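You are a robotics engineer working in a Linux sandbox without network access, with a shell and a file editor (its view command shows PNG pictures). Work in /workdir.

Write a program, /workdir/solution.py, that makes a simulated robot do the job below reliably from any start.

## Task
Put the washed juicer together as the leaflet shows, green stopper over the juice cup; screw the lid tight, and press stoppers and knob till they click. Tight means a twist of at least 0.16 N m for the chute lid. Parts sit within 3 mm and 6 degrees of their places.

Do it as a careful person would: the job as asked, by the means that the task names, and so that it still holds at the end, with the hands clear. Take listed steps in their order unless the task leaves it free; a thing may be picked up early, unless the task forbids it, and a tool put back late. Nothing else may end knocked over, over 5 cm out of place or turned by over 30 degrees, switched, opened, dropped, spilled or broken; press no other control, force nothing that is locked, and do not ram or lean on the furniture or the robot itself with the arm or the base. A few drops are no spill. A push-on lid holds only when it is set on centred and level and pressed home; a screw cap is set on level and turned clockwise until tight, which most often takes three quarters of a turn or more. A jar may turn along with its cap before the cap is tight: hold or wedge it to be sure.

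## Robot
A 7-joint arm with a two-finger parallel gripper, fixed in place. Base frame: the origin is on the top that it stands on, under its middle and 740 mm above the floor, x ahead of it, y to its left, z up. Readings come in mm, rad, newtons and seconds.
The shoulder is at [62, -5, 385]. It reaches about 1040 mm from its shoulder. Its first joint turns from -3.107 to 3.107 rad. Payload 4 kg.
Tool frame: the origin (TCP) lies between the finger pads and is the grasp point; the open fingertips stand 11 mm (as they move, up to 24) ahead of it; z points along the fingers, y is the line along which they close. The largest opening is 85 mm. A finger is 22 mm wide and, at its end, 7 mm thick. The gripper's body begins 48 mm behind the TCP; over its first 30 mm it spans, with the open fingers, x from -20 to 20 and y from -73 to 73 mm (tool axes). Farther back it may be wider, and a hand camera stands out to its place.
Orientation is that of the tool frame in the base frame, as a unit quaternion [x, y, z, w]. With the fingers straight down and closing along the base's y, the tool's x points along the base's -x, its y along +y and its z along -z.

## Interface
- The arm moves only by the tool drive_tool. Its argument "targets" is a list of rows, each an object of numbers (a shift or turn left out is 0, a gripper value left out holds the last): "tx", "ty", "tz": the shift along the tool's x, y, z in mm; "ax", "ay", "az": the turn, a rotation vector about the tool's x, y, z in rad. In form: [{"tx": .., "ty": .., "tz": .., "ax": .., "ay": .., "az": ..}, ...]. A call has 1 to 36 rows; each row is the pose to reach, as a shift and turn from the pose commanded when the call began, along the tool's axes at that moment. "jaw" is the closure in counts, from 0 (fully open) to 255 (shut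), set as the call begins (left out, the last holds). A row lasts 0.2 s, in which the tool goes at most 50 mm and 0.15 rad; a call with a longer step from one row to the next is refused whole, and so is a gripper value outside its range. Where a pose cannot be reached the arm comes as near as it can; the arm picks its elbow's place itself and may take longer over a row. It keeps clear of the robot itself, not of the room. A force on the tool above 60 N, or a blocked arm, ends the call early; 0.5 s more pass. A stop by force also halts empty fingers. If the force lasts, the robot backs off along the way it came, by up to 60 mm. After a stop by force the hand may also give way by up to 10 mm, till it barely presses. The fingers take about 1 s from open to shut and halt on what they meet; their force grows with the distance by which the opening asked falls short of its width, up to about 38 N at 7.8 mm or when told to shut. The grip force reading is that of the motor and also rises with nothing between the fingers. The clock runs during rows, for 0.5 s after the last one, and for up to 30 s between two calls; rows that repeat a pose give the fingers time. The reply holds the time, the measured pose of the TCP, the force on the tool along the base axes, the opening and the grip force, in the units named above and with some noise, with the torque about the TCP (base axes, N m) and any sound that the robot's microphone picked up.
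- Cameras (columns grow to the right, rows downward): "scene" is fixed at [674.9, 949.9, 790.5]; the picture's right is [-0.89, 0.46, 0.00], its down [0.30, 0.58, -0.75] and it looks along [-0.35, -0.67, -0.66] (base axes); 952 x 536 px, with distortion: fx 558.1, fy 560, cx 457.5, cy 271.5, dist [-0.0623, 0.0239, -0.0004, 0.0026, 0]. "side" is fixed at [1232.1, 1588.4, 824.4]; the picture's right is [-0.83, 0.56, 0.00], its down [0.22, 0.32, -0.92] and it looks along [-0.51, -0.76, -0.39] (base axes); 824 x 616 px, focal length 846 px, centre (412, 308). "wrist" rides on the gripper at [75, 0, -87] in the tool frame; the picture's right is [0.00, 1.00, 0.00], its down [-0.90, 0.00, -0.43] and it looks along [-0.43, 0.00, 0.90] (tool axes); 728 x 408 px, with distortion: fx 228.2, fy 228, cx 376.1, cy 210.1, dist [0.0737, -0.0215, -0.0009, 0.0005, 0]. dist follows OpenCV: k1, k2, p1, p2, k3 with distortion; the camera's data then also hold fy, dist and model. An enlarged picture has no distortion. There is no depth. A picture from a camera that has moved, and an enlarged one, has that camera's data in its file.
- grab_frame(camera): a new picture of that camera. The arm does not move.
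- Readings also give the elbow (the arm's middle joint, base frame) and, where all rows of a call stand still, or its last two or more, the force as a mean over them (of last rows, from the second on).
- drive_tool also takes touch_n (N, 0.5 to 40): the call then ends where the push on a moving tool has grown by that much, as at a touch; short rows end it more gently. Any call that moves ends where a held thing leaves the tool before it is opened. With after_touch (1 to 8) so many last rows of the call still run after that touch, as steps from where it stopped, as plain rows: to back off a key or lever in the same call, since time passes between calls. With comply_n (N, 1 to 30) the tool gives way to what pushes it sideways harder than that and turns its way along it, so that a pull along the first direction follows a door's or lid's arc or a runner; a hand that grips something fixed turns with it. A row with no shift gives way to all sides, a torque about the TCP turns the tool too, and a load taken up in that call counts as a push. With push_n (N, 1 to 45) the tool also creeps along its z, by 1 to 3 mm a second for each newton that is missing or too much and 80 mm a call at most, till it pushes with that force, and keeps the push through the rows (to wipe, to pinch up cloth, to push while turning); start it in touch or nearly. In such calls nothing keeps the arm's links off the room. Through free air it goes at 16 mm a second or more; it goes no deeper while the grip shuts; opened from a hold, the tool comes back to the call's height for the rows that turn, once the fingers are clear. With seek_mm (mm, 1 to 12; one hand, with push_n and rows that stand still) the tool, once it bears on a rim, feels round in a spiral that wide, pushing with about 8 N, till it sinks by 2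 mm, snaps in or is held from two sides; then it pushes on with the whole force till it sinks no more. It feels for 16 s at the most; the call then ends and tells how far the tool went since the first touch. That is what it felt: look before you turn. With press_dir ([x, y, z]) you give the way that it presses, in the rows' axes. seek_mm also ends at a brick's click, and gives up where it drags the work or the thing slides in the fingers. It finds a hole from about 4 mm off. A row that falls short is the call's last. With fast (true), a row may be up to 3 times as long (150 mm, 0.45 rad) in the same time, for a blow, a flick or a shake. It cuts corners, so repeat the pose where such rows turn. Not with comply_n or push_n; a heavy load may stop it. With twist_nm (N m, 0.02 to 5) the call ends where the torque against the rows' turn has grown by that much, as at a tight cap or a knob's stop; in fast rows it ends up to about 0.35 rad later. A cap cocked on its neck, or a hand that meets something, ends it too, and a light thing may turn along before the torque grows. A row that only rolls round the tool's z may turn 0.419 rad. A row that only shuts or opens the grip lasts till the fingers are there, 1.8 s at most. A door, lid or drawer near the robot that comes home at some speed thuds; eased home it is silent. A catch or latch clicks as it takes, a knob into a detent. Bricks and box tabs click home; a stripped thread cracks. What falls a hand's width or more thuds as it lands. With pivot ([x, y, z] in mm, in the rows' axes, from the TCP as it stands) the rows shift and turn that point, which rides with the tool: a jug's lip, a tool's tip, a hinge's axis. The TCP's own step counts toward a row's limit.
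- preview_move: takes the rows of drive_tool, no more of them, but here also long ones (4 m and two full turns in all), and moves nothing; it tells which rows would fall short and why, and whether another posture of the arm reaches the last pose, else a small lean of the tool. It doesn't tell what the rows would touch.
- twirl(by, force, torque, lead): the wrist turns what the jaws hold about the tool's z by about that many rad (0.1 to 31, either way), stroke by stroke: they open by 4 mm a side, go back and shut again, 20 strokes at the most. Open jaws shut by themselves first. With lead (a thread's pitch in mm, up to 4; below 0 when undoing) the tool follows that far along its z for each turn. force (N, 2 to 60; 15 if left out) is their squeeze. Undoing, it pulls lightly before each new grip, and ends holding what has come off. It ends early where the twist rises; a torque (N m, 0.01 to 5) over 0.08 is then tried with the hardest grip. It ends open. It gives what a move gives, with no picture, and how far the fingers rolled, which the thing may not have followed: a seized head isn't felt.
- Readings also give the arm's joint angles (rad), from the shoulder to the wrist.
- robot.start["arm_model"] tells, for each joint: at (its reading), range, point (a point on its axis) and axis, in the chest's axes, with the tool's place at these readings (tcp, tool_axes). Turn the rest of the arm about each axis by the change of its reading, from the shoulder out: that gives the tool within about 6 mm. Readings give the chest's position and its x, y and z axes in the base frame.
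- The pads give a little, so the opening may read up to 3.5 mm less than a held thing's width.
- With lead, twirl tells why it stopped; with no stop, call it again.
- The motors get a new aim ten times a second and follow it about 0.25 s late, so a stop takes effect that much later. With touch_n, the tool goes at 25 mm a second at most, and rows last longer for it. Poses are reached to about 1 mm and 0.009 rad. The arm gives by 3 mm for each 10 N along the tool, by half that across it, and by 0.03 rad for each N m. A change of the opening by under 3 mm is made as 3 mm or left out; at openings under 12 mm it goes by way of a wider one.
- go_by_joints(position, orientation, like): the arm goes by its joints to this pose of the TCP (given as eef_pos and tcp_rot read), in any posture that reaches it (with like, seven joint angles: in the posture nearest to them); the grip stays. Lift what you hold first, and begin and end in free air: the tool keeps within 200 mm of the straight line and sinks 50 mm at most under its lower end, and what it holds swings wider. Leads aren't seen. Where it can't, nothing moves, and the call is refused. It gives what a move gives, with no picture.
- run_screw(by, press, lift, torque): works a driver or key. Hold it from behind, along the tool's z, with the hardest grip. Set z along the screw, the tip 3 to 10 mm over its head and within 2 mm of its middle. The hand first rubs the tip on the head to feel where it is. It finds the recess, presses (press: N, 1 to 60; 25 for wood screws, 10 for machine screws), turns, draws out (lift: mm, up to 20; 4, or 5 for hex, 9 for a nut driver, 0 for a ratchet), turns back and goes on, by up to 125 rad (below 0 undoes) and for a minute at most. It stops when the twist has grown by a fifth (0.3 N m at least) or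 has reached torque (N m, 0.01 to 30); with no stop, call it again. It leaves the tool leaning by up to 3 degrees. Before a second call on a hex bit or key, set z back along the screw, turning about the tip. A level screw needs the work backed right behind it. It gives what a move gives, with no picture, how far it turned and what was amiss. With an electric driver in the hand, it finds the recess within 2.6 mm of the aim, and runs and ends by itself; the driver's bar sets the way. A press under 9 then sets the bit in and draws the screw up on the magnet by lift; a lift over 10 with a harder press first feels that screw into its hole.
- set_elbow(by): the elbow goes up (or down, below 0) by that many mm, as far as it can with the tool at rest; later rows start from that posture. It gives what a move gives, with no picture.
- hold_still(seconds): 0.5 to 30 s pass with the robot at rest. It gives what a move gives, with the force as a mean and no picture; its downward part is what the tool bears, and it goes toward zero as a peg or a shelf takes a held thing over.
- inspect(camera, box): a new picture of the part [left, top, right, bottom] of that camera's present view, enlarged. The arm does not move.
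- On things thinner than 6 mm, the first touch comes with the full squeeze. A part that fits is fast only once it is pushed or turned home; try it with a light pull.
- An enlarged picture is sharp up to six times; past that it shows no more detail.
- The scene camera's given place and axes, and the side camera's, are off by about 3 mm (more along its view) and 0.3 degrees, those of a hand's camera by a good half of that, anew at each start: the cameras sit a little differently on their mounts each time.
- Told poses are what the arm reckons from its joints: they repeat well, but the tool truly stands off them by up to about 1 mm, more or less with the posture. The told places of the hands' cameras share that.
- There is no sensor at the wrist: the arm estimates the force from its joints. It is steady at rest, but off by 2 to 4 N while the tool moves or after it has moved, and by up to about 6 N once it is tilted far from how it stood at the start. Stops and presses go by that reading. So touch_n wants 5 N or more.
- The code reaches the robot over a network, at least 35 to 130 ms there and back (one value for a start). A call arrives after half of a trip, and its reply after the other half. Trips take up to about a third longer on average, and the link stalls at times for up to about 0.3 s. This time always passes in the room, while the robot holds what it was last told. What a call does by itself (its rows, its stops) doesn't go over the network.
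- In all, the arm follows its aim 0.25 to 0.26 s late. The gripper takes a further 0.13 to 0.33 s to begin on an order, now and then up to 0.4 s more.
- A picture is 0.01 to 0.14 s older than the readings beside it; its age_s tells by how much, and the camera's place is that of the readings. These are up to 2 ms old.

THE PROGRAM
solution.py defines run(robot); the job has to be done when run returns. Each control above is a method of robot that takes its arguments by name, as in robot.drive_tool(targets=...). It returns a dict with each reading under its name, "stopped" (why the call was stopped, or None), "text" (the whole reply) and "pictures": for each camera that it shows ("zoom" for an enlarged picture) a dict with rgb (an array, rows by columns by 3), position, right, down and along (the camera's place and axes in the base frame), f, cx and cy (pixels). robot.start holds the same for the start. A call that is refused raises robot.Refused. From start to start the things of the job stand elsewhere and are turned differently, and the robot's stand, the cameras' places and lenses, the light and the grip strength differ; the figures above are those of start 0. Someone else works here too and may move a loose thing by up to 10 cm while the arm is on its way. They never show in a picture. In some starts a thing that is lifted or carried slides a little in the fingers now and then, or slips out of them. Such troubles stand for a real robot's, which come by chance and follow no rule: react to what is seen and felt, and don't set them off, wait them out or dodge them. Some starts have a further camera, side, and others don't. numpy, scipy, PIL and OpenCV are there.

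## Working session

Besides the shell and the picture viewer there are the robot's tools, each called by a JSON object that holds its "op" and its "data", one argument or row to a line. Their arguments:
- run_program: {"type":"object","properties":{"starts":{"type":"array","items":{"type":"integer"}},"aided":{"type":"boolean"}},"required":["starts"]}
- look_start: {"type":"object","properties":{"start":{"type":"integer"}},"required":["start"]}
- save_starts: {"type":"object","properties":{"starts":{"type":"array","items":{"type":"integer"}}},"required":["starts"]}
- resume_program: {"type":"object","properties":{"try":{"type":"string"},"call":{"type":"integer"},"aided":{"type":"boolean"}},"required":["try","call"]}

Start 0 reads:
t: 0.0
eef_pos: [542.2, -36.5, 329.8]
tcp_rot: [0.0, 1.0, 0.0, 0.0]
force: [0.0, 0.0, 0.0]
torque: [0.0, 0.0, 0.0]
grip_width: 85.1
gripper_force: 0.1
joint angles: [0.414, 0.555, 0.798, 1.506, -0.408, 1.253, -2.705]
elbow: [269.9, 83.8, 740.1]
chest position: [-0.0, -0.1, 384.8]
chest axes: [[1.0, -0.0002, 0.0], [0.0002, 1.0, 0.0], [0.0, 0.0, 1.0]]
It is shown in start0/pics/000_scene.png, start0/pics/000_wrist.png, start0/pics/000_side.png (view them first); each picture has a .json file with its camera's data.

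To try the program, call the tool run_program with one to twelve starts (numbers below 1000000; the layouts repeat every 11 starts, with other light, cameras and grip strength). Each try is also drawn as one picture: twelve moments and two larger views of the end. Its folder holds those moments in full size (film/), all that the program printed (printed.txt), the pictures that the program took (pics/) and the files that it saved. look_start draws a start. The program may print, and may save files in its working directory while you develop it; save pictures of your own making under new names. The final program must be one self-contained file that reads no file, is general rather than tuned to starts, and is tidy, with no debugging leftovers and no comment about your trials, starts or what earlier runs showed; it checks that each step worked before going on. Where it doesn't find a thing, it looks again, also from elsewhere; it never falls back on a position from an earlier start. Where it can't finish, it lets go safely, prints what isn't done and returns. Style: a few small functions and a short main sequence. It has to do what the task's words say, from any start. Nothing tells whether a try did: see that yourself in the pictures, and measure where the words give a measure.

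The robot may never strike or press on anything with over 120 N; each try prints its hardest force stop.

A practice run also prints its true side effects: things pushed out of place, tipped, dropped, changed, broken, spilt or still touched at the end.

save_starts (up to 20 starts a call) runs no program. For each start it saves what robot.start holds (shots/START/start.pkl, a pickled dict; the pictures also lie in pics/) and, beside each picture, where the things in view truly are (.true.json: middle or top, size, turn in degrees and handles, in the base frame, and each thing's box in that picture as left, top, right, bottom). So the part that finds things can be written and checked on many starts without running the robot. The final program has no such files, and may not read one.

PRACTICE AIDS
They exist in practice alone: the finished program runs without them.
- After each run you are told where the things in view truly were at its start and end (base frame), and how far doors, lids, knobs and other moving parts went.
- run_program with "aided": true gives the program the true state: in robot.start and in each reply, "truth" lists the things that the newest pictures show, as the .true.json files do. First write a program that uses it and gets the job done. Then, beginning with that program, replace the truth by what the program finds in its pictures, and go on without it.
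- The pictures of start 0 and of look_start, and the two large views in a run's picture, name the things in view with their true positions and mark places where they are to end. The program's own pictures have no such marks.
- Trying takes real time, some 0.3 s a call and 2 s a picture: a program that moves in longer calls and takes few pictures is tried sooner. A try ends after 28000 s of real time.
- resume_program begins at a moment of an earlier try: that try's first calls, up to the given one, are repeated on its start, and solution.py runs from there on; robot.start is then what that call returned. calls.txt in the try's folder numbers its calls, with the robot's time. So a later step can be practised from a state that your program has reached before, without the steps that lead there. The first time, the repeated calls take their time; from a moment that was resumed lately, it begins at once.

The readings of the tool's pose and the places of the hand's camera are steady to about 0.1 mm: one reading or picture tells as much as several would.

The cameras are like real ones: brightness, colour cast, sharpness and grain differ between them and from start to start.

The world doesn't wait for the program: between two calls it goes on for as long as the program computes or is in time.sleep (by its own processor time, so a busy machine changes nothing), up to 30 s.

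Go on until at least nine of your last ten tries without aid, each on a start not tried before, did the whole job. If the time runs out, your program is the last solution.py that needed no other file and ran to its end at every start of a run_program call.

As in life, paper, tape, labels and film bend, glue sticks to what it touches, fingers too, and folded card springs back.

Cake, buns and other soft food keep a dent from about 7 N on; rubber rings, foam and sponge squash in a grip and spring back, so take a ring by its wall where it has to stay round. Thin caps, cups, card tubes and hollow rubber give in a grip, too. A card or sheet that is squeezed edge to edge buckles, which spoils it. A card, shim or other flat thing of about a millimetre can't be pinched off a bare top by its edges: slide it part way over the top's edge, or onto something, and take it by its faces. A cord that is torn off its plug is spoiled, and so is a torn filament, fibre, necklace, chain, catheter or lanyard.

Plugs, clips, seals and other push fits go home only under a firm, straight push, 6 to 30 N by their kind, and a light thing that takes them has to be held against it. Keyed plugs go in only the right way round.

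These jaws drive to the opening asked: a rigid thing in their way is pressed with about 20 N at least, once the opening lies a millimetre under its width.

```bash
cd /workdir; ls -laR . | head -50; for f in start0/pics/*.json; do echo $f; cat $f; echo; done; nproc; free -g; python3 -V; python3 -c "import cv2, scipy, numpy; print(cv2.__version__, scipy.__version__, numpy.__version__)"
```

```text
.:
total 16
drwxr-xr-x  4 agent agent 4096 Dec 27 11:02 .
drwxr-xr-x 22 root  root  4096 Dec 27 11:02 ..
drwxr-xr-x  2 agent agent 4096 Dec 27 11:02 pics
drwxr-xr-x  3 agent agent 4096 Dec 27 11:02 start0

./pics:
total 8
drwxr-xr-x 2 agent agent 4096 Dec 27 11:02 .
drwxr-xr-x 4 agent agent 4096 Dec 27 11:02 ..

./start0:
total 12
drwxr-xr-x 3 agent agent 4096 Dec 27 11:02 .
drwxr-xr-x 4 agent agent 4096 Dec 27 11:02 ..
drwxr-xr-x 2 agent agent 4096 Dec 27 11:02 pics

./start0/pics:
total 1776
drwxr-xr-x 2 agent agent   4096 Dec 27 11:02 .
drwxr-xr-x 3 agent agent   4096 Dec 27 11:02 ..
-rw-r--r-- 1 agent agent    274 Jan  1  1970 000_scene.json
-rw-r--r-- 1 agent agent 742005 Jan  1  1970 000_scene.png
-rw-r--r-- 1 agent agent    197 Jan  1  1970 000_side.json
-rw-r--r-- 1 agent agent 685237 Jan  1  1970 000_side.png
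-rw-r--r-- 1 agent agent    271 Jan  1  1970 000_wrist.json
-rw-r--r-- 1 agent agent 361061 Jan  1  1970 000_wrist.png
start0/pics/000_scene.json
{"position": [674.9, 949.9, 790.5], "right": [-0.8864, 0.4629, 0.0], "down": [0.3043, 0.5828, -0.7535], "along": [-0.3488, -0.6679, -0.6574], "f": 558.1, "cx": 457.5, "cy": 271.5, "fy": 560.0, "dist": [-0.0623, 0.0239, -0.0004, 0.0026, 0], "model": "radial", "age_s": 0.037}
start0/pics/000_side.json
{"position": [1232.1, 1588.4, 824.4], "right": [-0.8295, 0.5585, 0.0], "down": [0.2166, 0.3217, -0.9217], "along": [-0.5148, -0.7646, -0.3879], "f": 846.2, "cx": 412.0, "cy": 308.0, "age_s": 0.032}
start0/pics/000_wrist.json
{"position": [466.6, -36.7, 417.1], "right": [0.0002, 1.0, 0.0011], "down": [0.9028, -0.0006, 0.4302], "along": [0.4302, 0.0009, -0.9028], "f": 228.2, "cx": 376.1, "cy": 210.1, "fy": 228.0, "dist": [0.0737, -0.0215, -0.0009, 0.0005, 0], "model": "radial", "age_s": 0.043}
2
               total        used        free      shared  buff/cache   available
Mem:               3           0           3           0           0           3
Swap:              0           0           0
Python 3.13.15
4.12.0 1.16.1 2.3.5
```

View /workdir/start0/pics/000_scene.png

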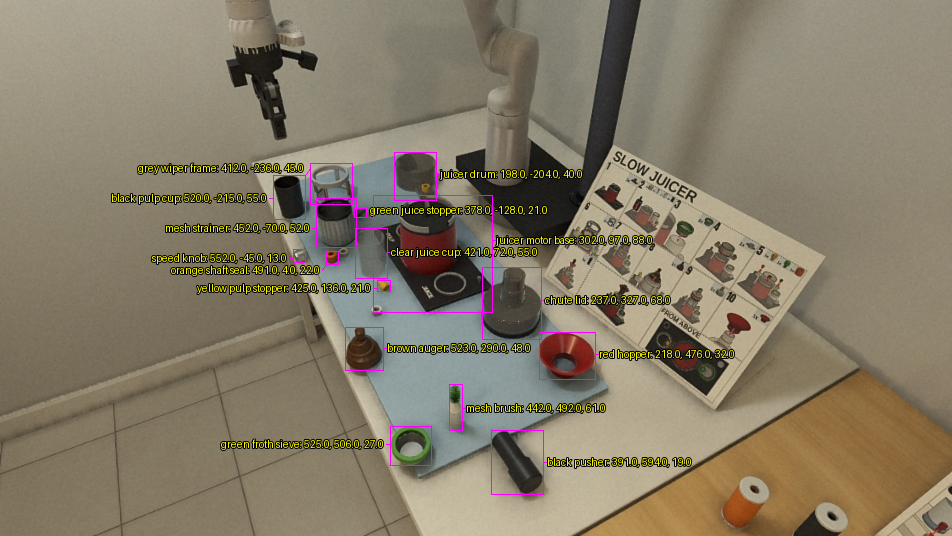

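View /workdir/start0/pics/000_wrist.png

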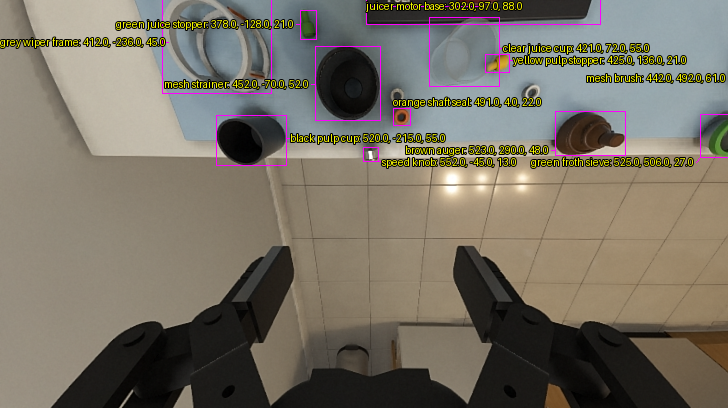

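View /workdir/start0/pics/000_side.png

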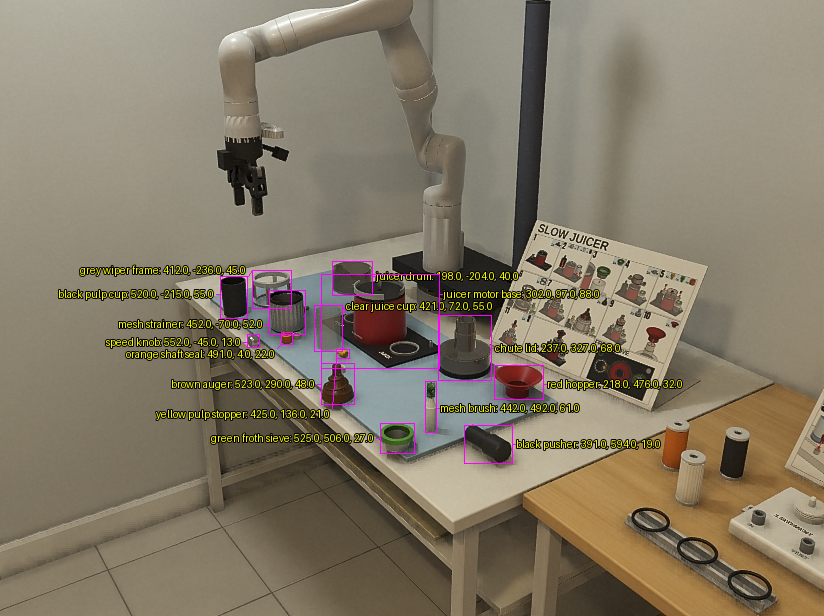

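{"op": "save_starts", "data": {
  "starts": [0,1,2,3,4,5,6,7,8,9,10]
}}

```text
shots/0: start.pkl, pics/000_scene.true.json, pics/000_wrist.true.json, pics/000_side.true.json
shots/1: start.pkl, pics/000_scene.true.json, pics/000_wrist.true.json, pics/000_side.true.json
shots/2: start.pkl, pics/000_scene.true.json, pics/000_wrist.true.json, pics/000_side.true.json
shots/3: start.pkl, pics/000_scene.true.json, pics/000_wrist.true.json, pics/000_side.true.json
shots/4: start.pkl, pics/000_scene.true.json, pics/000_wrist.true.json, pics/000_side.true.json
shots/5: start.pkl, pics/000_scene.true.json, pics/000_wrist.true.json, pics/000_side.true.json
shots/6: start.pkl, pics/000_scene.true.json, pics/000_wrist.true.json, pics/000_side.true.json
shots/7: start.pkl, pics/000_scene.true.json, pics/000_wrist.true.json, pics/000_side.true.json
shots/8: start.pkl, pics/000_scene.true.json, pics/000_wrist.true.json, pics/000_side.true.json
shots/9: start.pkl, pics/000_scene.true.json, pics/000_wrist.true.json, pics/000_side.true.json
shots/10: start.pkl, pics/000_scene.true.json, pics/000_wrist.true.json, pics/000_side.true.json
```

```bash
cd /workdir; cat > solution.py <<'E'
import numpy as np
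from PIL import Image
def run(robot):
    s=robot.start
    for k,v in s.items():
        if k!='pictures': print(k, v)
    print([m for m in dir(robot)])
    for n,(cam,box) in enumerate([('scene',[535,135,835,415]),('scene',[560,140,720,280]),('scene',[670,180,830,320]),('scene',[535,210,695,350]),('scene',[620,280,780,420]),('side',[480,210,720,420]),('side',[500,215,620,320]),('side',[595,235,715,340]),('side',[480,280,600,385]),('side',[570,310,690,415]),('scene',[340,140,520,320])]):
        r=robot.inspect(camera=cam,box=box)
        print(r['text'], list(r['pictures']), r['pictures']['zoom']['rgb'].shape)
E
```

```text
(no output)
```

{"op": "run_program", "data": {
  "starts": [0],
  "aided": true
}}

```text
start 0: the program ran to its end; ended at 2 s after 11 calls; force stops 0; side effects: none; picture: runs/002_start0/film.png
truly, at the start (base frame, mm): clear juice cup middle [421.0, 72.0, 55.0], turned -2.0 degrees; black pulp cup middle [520.0, -215.0, 55.0], turned 103.0 degrees; green froth sieve middle [525.0, 506.0, 27.0], turned 40.0 degrees; juicer drum middle [198.0, -204.0, 40.0], turned -97.0 degrees; orange shaft seal middle [491.0, 4.0, 22.0], turned -166.0 degrees; grey wiper frame middle [412.0, -236.0, 45.0], turned 8.0 degrees; mesh strainer middle [452.0, -70.0, 52.0], turned 101.0 degrees; brown auger middle [523.0, 290.0, 48.0], turned -133.0 degrees; red hopper middle [218.0, 476.0, 32.0], turned -143.0 degrees; black pusher middle [391.0, 594.0, 19.0], turned -161.0 degrees; mesh brush middle [442.0, 492.0, 61.0], turned 90.0 degrees; green juice stopper middle [378.0, -128.0, 21.0], turned 99.0 degrees; yellow pulp stopper middle [425.0, 136.0, 21.0], turned -162.0 degrees; chute lid middle [237.0, 327.0, 68.0],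 turned 90.0 degrees; speed knob middle [552.0, -45.0, 13.0], turned 96.0 degrees; juicer motor base middle [302.0, 97.0, 88.0], turned 90.0 degrees
truly, at the end (base frame, mm): clear juice cup middle [421.0, 72.0, 55.0], turned -2.0 degrees; black pulp cup middle [520.0, -215.0, 55.0], turned 103.0 degrees; green froth sieve middle [525.0, 506.0, 27.0], turned 40.0 degrees; juicer drum middle [198.0, -204.0, 40.0], turned -97.0 degrees; orange shaft seal middle [491.0, 4.0, 22.0], turned -166.0 degrees; grey wiper frame middle [412.0, -236.0, 45.0], turned 8.0 degrees; mesh strainer middle [452.0, -70.0, 52.0], turned 101.0 degrees; brown auger middle [523.0, 290.0, 48.0], turned -133.0 degrees; red hopper middle [218.0, 476.0, 32.0], turned -143.0 degrees; black pusher middle [391.0, 594.0, 19.0], turned -161.0 degrees; mesh brush middle [442.0, 492.0, 61.0], turned 90.0 degrees; green juice stopper middle [378.0, -128.0, 21.0], turned 99.0 degrees; yellow pulp stopper middle [425.0, 136.0, 21.0], turned -162.0 degrees; chute lid middle [237.0, 327.0, 68.0], turned 90.0 degrees; speed knob middle [552.0, -45.0, 13.0], turned 96.0 degrees; juicer motor base middle [302.0, 97.0, 88.0], turned 90.0 degrees
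, 136.0, 21.0], 'size': [18.0, 18.0, 27.0], 'yaw': -162.0, 'tilt': 90, 'foot_top_z': [10.0, 31.0]}, {'name': 'chute lid', 'centre': [237.0, 327.0, 68.0], 'size': [111.0, 111.0, 112.0], 'yaw': 90.0, 'tilt': 0, 'foot_top_z': [12.0, 124.0]}, {'name': 'speed knob', 'centre': [552.0, -45.0, 13.0], 'size': [25.0, 25.0, 19.0], 'yaw': 96.0, 'tilt': 90, 'foot_top_z': [-5.0, 30.0]}, {'name': 'juicer motor base', 'centre': [302.0, 97.0, 88.0], 'size': [290.0, 150.0, 152.0], 'yaw': 90.0, 'tilt': 0, 'foot_top_z': [12.0, 164.0]}]
arm_model {'at': [0.41347, 0.55554, 0.79727, 1.50552, -0.40823, 1.25332, -2.70474], 'range': [[-3.05433, 3.05433], [-2.19911, 2.19911], [-3.05433, 3.05433], [0.03491, 2.53073], [-3.05433, 3.05433], [-2.04204, 2.04204], [-3.05433, 3.05433]], 'point': [[60.0, 0.0, -128.3], [62.2, -4.9, 0.0], [166.3, 33.8, 178.8], [269.7, 84.0, 355.1], [450.9, 5.9, 287.6], [542.1, -36.6, 254.5], [542.2, -36.4, 87.1]], 'axis': [[0.0, 0.0, 1.0], [-0.4017, 0.9158, 0.0], [-0.483, -0.2119, -0.8496], [0.276, 0.884, -0.3774], [-0.8607, 0.4021, 0.3123], [0.4232, 0.906, -0.0002], [0.0003, 0.0001, 1.0]], 'slides': [False, False, False, False, False, False, False], 'tcp': [542.1, -36.5, -55.0], 'tool_axes': [[-1.0, 0.0001, 0.0003], [0.0001, 1.0, -0.0001], [-0.0003, -0.0001, -1.0]]}
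['Refused', '__class__', '__delattr__', '__dict__', '__dir__', '__doc__', '__eq__', '__firstlineno__', '__format__', '__ge__', '__getattr__', '__getattribute__', '__getstate__', '__gt__', '__hash__', '__init__', '__init_subclass__', '__le__', '__lt__', '__module__', '__ne__', '__new__', '__reduce__', '__reduce_ex__', '__repr__', '__setattr__', '__sizeof__', '__static_attributes__', '__str__', '__subclasshook__', '__weakref__', '_answer', '_n', 'start']
1.88 times; it has an f, cx and cy of its own ['zoom'] (537, 952, 3)
3.80 times; it has an f, cx and cy of its own ['zoom'] (537, 952, 3)
3.77 times; it has an f, cx and cy of its own ['zoom'] (537, 952, 3)
3.81 times; it has an f, cx and cy of its own ['zoom'] (537, 952, 3)
3.77 times; it has an f, cx and cy of its own ['zoom'] (537, 952, 3)
2.93 times; it has an f, cx and cy of its own ['zoom'] (616, 824, 3)
5.87 times; it has an f, cx and cy of its own ['zoom'] (616, 824, 3)
5.87 times; it has an f, cx and cy of its own ['zoom'] (616, 824, 3)
5.87 times; it has an f, cx and cy of its own ['zoom'] (616, 824, 3)
5.87 times; it has an f, cx and cy of its own ['zoom'] (616, 824, 3)
2.97 times; it has an f, cx and cy of its own ['zoom'] (537, 952, 3)
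```

```bash
cd /workdir; ls -R runs | head -80; cat runs/002_start0/printed.txt; cat runs/002_start0/calls.txt; cat shots/0/pics/000_scene.true.json
```

```text
runs:
002_start0

runs/002_start0:
calls.txt
film
film.png
pics
printed.txt
solution.py

runs/002_start0/film:
00_0s.png
01_0s.png
02_0s.png
03_0s.png
04_0s.png
05_0s.png
06_2s.png
07_2s.png
08_2s.png
09_2s.png
10_2s.png
11_2s.png

runs/002_start0/pics:
000_scene.json
000_scene.png
000_side.json
000_side.png
000_wrist.json
000_wrist.png
001_zoom.json
001_zoom.png
002_zoom.json
002_zoom.png
003_zoom.json
003_zoom.png
004_zoom.json
004_zoom.png
005_zoom.json
005_zoom.png
006_zoom.json
006_zoom.png
007_zoom.json
007_zoom.png
008_zoom.json
008_zoom.png
009_zoom.json
009_zoom.png
010_zoom.json
010_zoom.png
011_zoom.json
011_zoom.png
stopped None
text t: 0.0
eef_pos: [542.2, -36.5, 329.8]
tcp_rot: [0.0, 1.0, 0.0, 0.0]
force: [0.0, 0.0, 0.0]
torque: [0.0, 0.0, 0.0]
grip_width: 85.1
gripper_force: 0.1
joint angles: [0.414, 0.555, 0.798, 1.506, -0.408, 1.253, -2.705]
elbow: [269.9, 83.8, 740.1]
chest position: [-0.0, -0.1, 384.8]
chest axes: [[1.0, -0.0002, 0.0], [0.0002, 1.0, 0.0], [0.0, 0.0, 1.0]]
t 0.0
eef_pos [542.2, -36.5, 329.8]
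tcp_rot [0.0, 1.0, 0.0, 0.0]
force [0.0, 0.0, 0.0]
torque [0.0, 0.0, 0.0]
grip_width 85.1
gripper_force 0.1
joint angles [0.414, 0.555, 0.798, 1.506, -0.408, 1.253, -2.705]
elbow [269.9, 83.8, 740.1]
chest position [-0.0, -0.1, 384.8]
chest axes [[1.0, -0.0002, 0.0], [0.0002, 1.0, 0.0], [0.0, 0.0, 1.0]]
truth [{'name': 'clear juice cup', 'centre': [421.0, 72.0, 55.0], 'size': [59.0, 59.0, 85.0], 'yaw': -2.0, 'tilt': 0, 'foot_top_z': [12.0, 97.0]}, {'name': 'black pulp cup', 'centre': [520.0, -215.0, 55.0], 'size': [59.0, 59.0, 85.0], 'yaw': 103.0, 'tilt': 0, 'foot_top_z': [12.0, 97.0]}, {'name': 'green froth sieve', 'centre': [525.0, 506.0, 27.0], 'size': [59.0, 59.0, 30.0], 'yaw': 40.0, 'tilt': 0, 'foot_top_z': [12.0, 42.0]}, {'name': 'juicer drum', 'centre': [198.0, -204.0, 40.0], 'size': [188.0, 103.0, 55.0], 'yaw': -97.0, 'tilt': 0, 'foot_top_z': [12.0, 67.0]}, {'name': 'orange shaft seal', 'centre': [491.0, 4.0, 22.0], 'size': [23.0, 23.0, 20.0], 'yaw': -166.0, 'tilt': 0, 'foot_top_z': [12.0, 32.0]}, {'name': 'grey wiper frame', 'centre': [412.0, -236.0, 45.0], 'size': [95.0, 95.0, 66.0], 'yaw': 8.0, 'tilt': 0, 'foot_top_z': [12.0, 78.0]}, {'name': 'mesh strainer', 'centre': [452.0, -70.0, 52.0], 'size': [77.0, 77.0, 79.0], 'yaw': 101.0, 'tilt': 0, 'foot_top_z': [12.0, 91.0]}, {'name': 'brown auger', 'centre': [523.0, 290.0, 48.0], 'size': [65.0, 65.0, 72.0], 'yaw': -133.0, 'tilt': 0, 'foot_top_z': [12.0, 84.0]}, {'name': 'red hopper', 'centre': [218.0, 476.0, 32.0], 'size': [95.0, 95.0, 40.0], 'yaw': -143.0, 'tilt': 0, 'foot_top_z': [12.0, 52.0]}, {'name': 'black pusher', 'centre': [391.0, 594.0, 19.0], 'size': [40.0, 40.0, 94.0], 'yaw': -161.0, 'tilt': 86, 'foot_top_z': [-8.0, 46.0]}, {'name': 'mesh brush', 'centre': [442.0, 492.0, 61.0], 'size': [20.0, 20.0, 98.0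], 'yaw': 90.0, 'tilt': 0, 'foot_top_z': [12.0, 110.0]}, {'name': 'green juice stopper', 'centre': [378.0, -128.0, 21.0], 'size': [18.0, 18.0, 27.0], 'yaw': 99.0, 'tilt': 90, 'foot_top_z': [10.0, 31.0]}, {'name': 'yellow pulp stopper', 'centre': [425.0, 136.0, 21.0], 'size': [18.0, 18.0, 27.0], 'yaw': -162.0, 'tilt': 90, 'foot_top_z': [10.0, 31.0]}, {'name': 'chute lid', 'centre': [237.0, 327.0, 68.0], 'size': [111.0, 111.0, 112.0], 'yaw': 90.0, 'tilt': 0, 'foot_top_z': [12.0, 124.0]}, {'name': 'speed knob', 'centre': [552.0, -45.0, 13.0], 'size': [25.0, 25.0, 19.0], 'yaw': 96.0, 'tilt': 90, 'foot_top_z': [-5.0, 30.0]}, {'name': 'juicer motor base', 'centre': [302.0, 97.0, 88.0], 'size': [290.0, 150.0, 152.0], 'yaw': 90.0, 'tilt': 0, 'foot_top_z': [12.0, 164.0]}]
arm_model {'at': [0.41347, 0.55554, 0.79727, 1.50552, -0.40823, 1.25332, -2.70474], 'range': [[-3.05433, 3.05433], [-2.19911, 2.19911], [-3.05433, 3.05433], [0.03491, 2.53073], [-3.05433, 3.05433], [-2.04204, 2.04204], [-3.05433, 3.05433]], 'point': [[60.0, 0.0, -128.3], [62.2, -4.9, 0.0], [166.3, 33.8, 178.8], [269.7, 84.0, 355.1], [450.9, 5.9, 287.6], [542.1, -36.6, 254.5], [542.2, -36.4, 87.1]], 'axis': [[0.0, 0.0, 1.0], [-0.4017, 0.9158, 0.0], [-0.483, -0.2119, -0.8496], [0.276, 0.884, -0.3774], [-0.8607, 0.4021, 0.3123], [0.4232, 0.906, -0.0002], [0.0003, 0.0001, 1.0]], 'slides': [False, False, False, False, False, False, False], 'tcp': [542.1, -36.5, -55.0], 'tool_axes': [[-1.0, 0.0001, 0.0003], [0.0001, 1.0, -0.0001], [-0.0003, -0.0001, -1.0]]}
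['Refused', '__class__', '__delattr__', '__dict__', '__dir__', '__doc__', '__eq__', '__firstlineno__', '__format__', '__ge__', '__getattr__', '__getattribute__', '__getstate__', '__gt__', '__hash__', '__init__', '__init_subclass__', '__le__', '__lt__', '__module__', '__ne__', '__new__', '__reduce__', '__reduce_ex__', '__repr__', '__setattr__', '__sizeof__', '__static_attributes__', '__str__', '__subclasshook__', '__weakref__', '_answer', '_n', 'start']
1.88 times; it has an f, cx and cy of its own ['zoom'] (537, 952, 3)
3.80 times; it has an f, cx and cy of its own ['zoom'] (537, 952, 3)
3.77 times; it has an f, cx and cy of its own ['zoom'] (537, 952, 3)
3.81 times; it has an f, cx and cy of its own ['zoom'] (537, 952, 3)
3.77 times; it has an f, cx and cy of its own ['zoom'] (537, 952, 3)
2.93 times; it has an f, cx and cy of its own ['zoom'] (616, 824, 3)
5.87 times; it has an f, cx and cy of its own ['zoom'] (616, 824, 3)
5.87 times; it has an f, cx and cy of its own ['zoom'] (616, 824, 3)
5.87 times; it has an f, cx and cy of its own ['zoom'] (616, 824, 3)
5.87 times; it has an f, cx and cy of its own ['zoom'] (616, 824, 3)
2.97 times; it has an f, cx and cy of its own ['zoom'] (537, 952, 3)
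1 0.2 s inspect
2 0.3 s inspect
3 0.5 s inspect
4 0.7 s inspect
5 0.8 s inspect
6 1.0 s inspect
7 1.1 s inspect
8 1.3 s inspect
9 1.5 s inspect
10 1.6 s inspect
11 1.8 s inspect
{"time_s": 0.0, "things": [{"name": "clear juice cup", "centre": [421.0, 72.0, 55.0], "size": [59.0, 59.0, 85.0], "yaw": -2.0, "tilt": 0, "foot_top_z": [12.0, 97.0], "box": [355, 228, 387, 278]}, {"name": "black pulp cup", "centre": [520.0, -215.0, 55.0], "size": [59.0, 59.0, 85.0], "yaw": 103.0, "tilt": 0, "foot_top_z": [12.0, 97.0], "box": [273, 175, 305, 219]}, {"name": "green froth sieve", "centre": [525.0, 506.0, 27.0], "size": [59.0, 59.0, 30.0], "yaw": 40.0, "tilt": 0, "foot_top_z": [12.0, 42.0], "box": [390, 426, 431, 465]}, {"name": "juicer drum", "centre": [198.0, -204.0, 40.0], "size": [188.0, 103.0, 55.0], "yaw": -97.0, "tilt": 0, "foot_top_z": [12.0, 67.0], "box": [394, 152, 436, 200]}, {"name": "orange shaft seal", "centre": [491.0, 4.0, 22.0], "size": [23.0, 23.0, 20.0], "yaw": -166.0, "tilt": 0, "foot_top_z": [12.0, 32.0], "box": [326, 251, 338, 264]}, {"name": "grey wiper frame", "centre": [412.0, -236.0, 45.0], "size": [95.0, 95.0, 66.0], "yaw": 8.0, "tilt": 0, "foot_top_z": [12.0, 78.0], "box": [310, 163, 352, 204]}, {"name": "mesh strainer", "centre": [452.0, -70.0, 52.0], "size": [77.0, 77.0, 79.0], "yaw": 101.0, "tilt": 0, "foot_top_z": [12.0, 91.0], "box": [316, 198, 356, 247]}, {"name": "brown auger", "centre": [523.0, 290.0, 48.0], "size": [65.0, 65.0, 72.0], "yaw": -133.0, "tilt": 0, "foot_top_z": [12.0, 84.0], "box": [345, 327, 383, 370]}, {"name": "red hopper", "centre": [218.0, 476.0, 32.0], "size": [95.0, 95.0, 40.0], "yaw": -143.0, "tilt": 0, "foot_top_z": [12.0, 52.0], "box": [539, 332, 595, 379]}, {"name": "black pusher", "centre": [391.0, 594.0, 19.0], "size": [40.0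, 40.0, 94.0], "yaw": -161.0, "tilt": 86, "foot_top_z": [-8.0, 46.0], "box": [491, 430, 543, 494]}, {"name": "mesh brush", "centre": [442.0, 492.0, 61.0], "size": [20.0, 20.0, 98.0], "yaw": 90.0, "tilt": 0, "foot_top_z": [12.0, 110.0], "box": [449, 384, 462, 430]}, {"name": "green juice stopper", "centre": [378.0, -128.0, 21.0], "size": [18.0, 18.0, 27.0], "yaw": 99.0, "tilt": 90, "foot_top_z": [10.0, 31.0], "box": [354, 208, 366, 217]}, {"name": "yellow pulp stopper", "centre": [425.0, 136.0, 21.0], "size": [18.0, 18.0, 27.0], "yaw": -162.0, "tilt": 90, "foot_top_z": [10.0, 31.0], "box": [377, 280, 390, 291]}, {"name": "chute lid", "centre": [237.0, 327.0, 68.0], "size": [111.0, 111.0, 112.0], "yaw": 90.0, "tilt": 0, "foot_top_z": [12.0, 124.0], "box": [482, 267, 541, 339]}, {"name": "speed knob", "centre": [552.0, -45.0, 13.0], "size": [25.0, 25.0, 19.0], "yaw": 96.0, "tilt": 90, "foot_top_z": [-5.0, 30.0], "box": [293, 249, 305, 262]}, {"name": "juicer motor base", "centre": [302.0, 97.0, 88.0], "size": [290.0, 150.0, 152.0], "yaw": 90.0, "tilt": 0, "foot_top_z": [12.0, 164.0], "box": [373, 195, 492, 312]}]}
```

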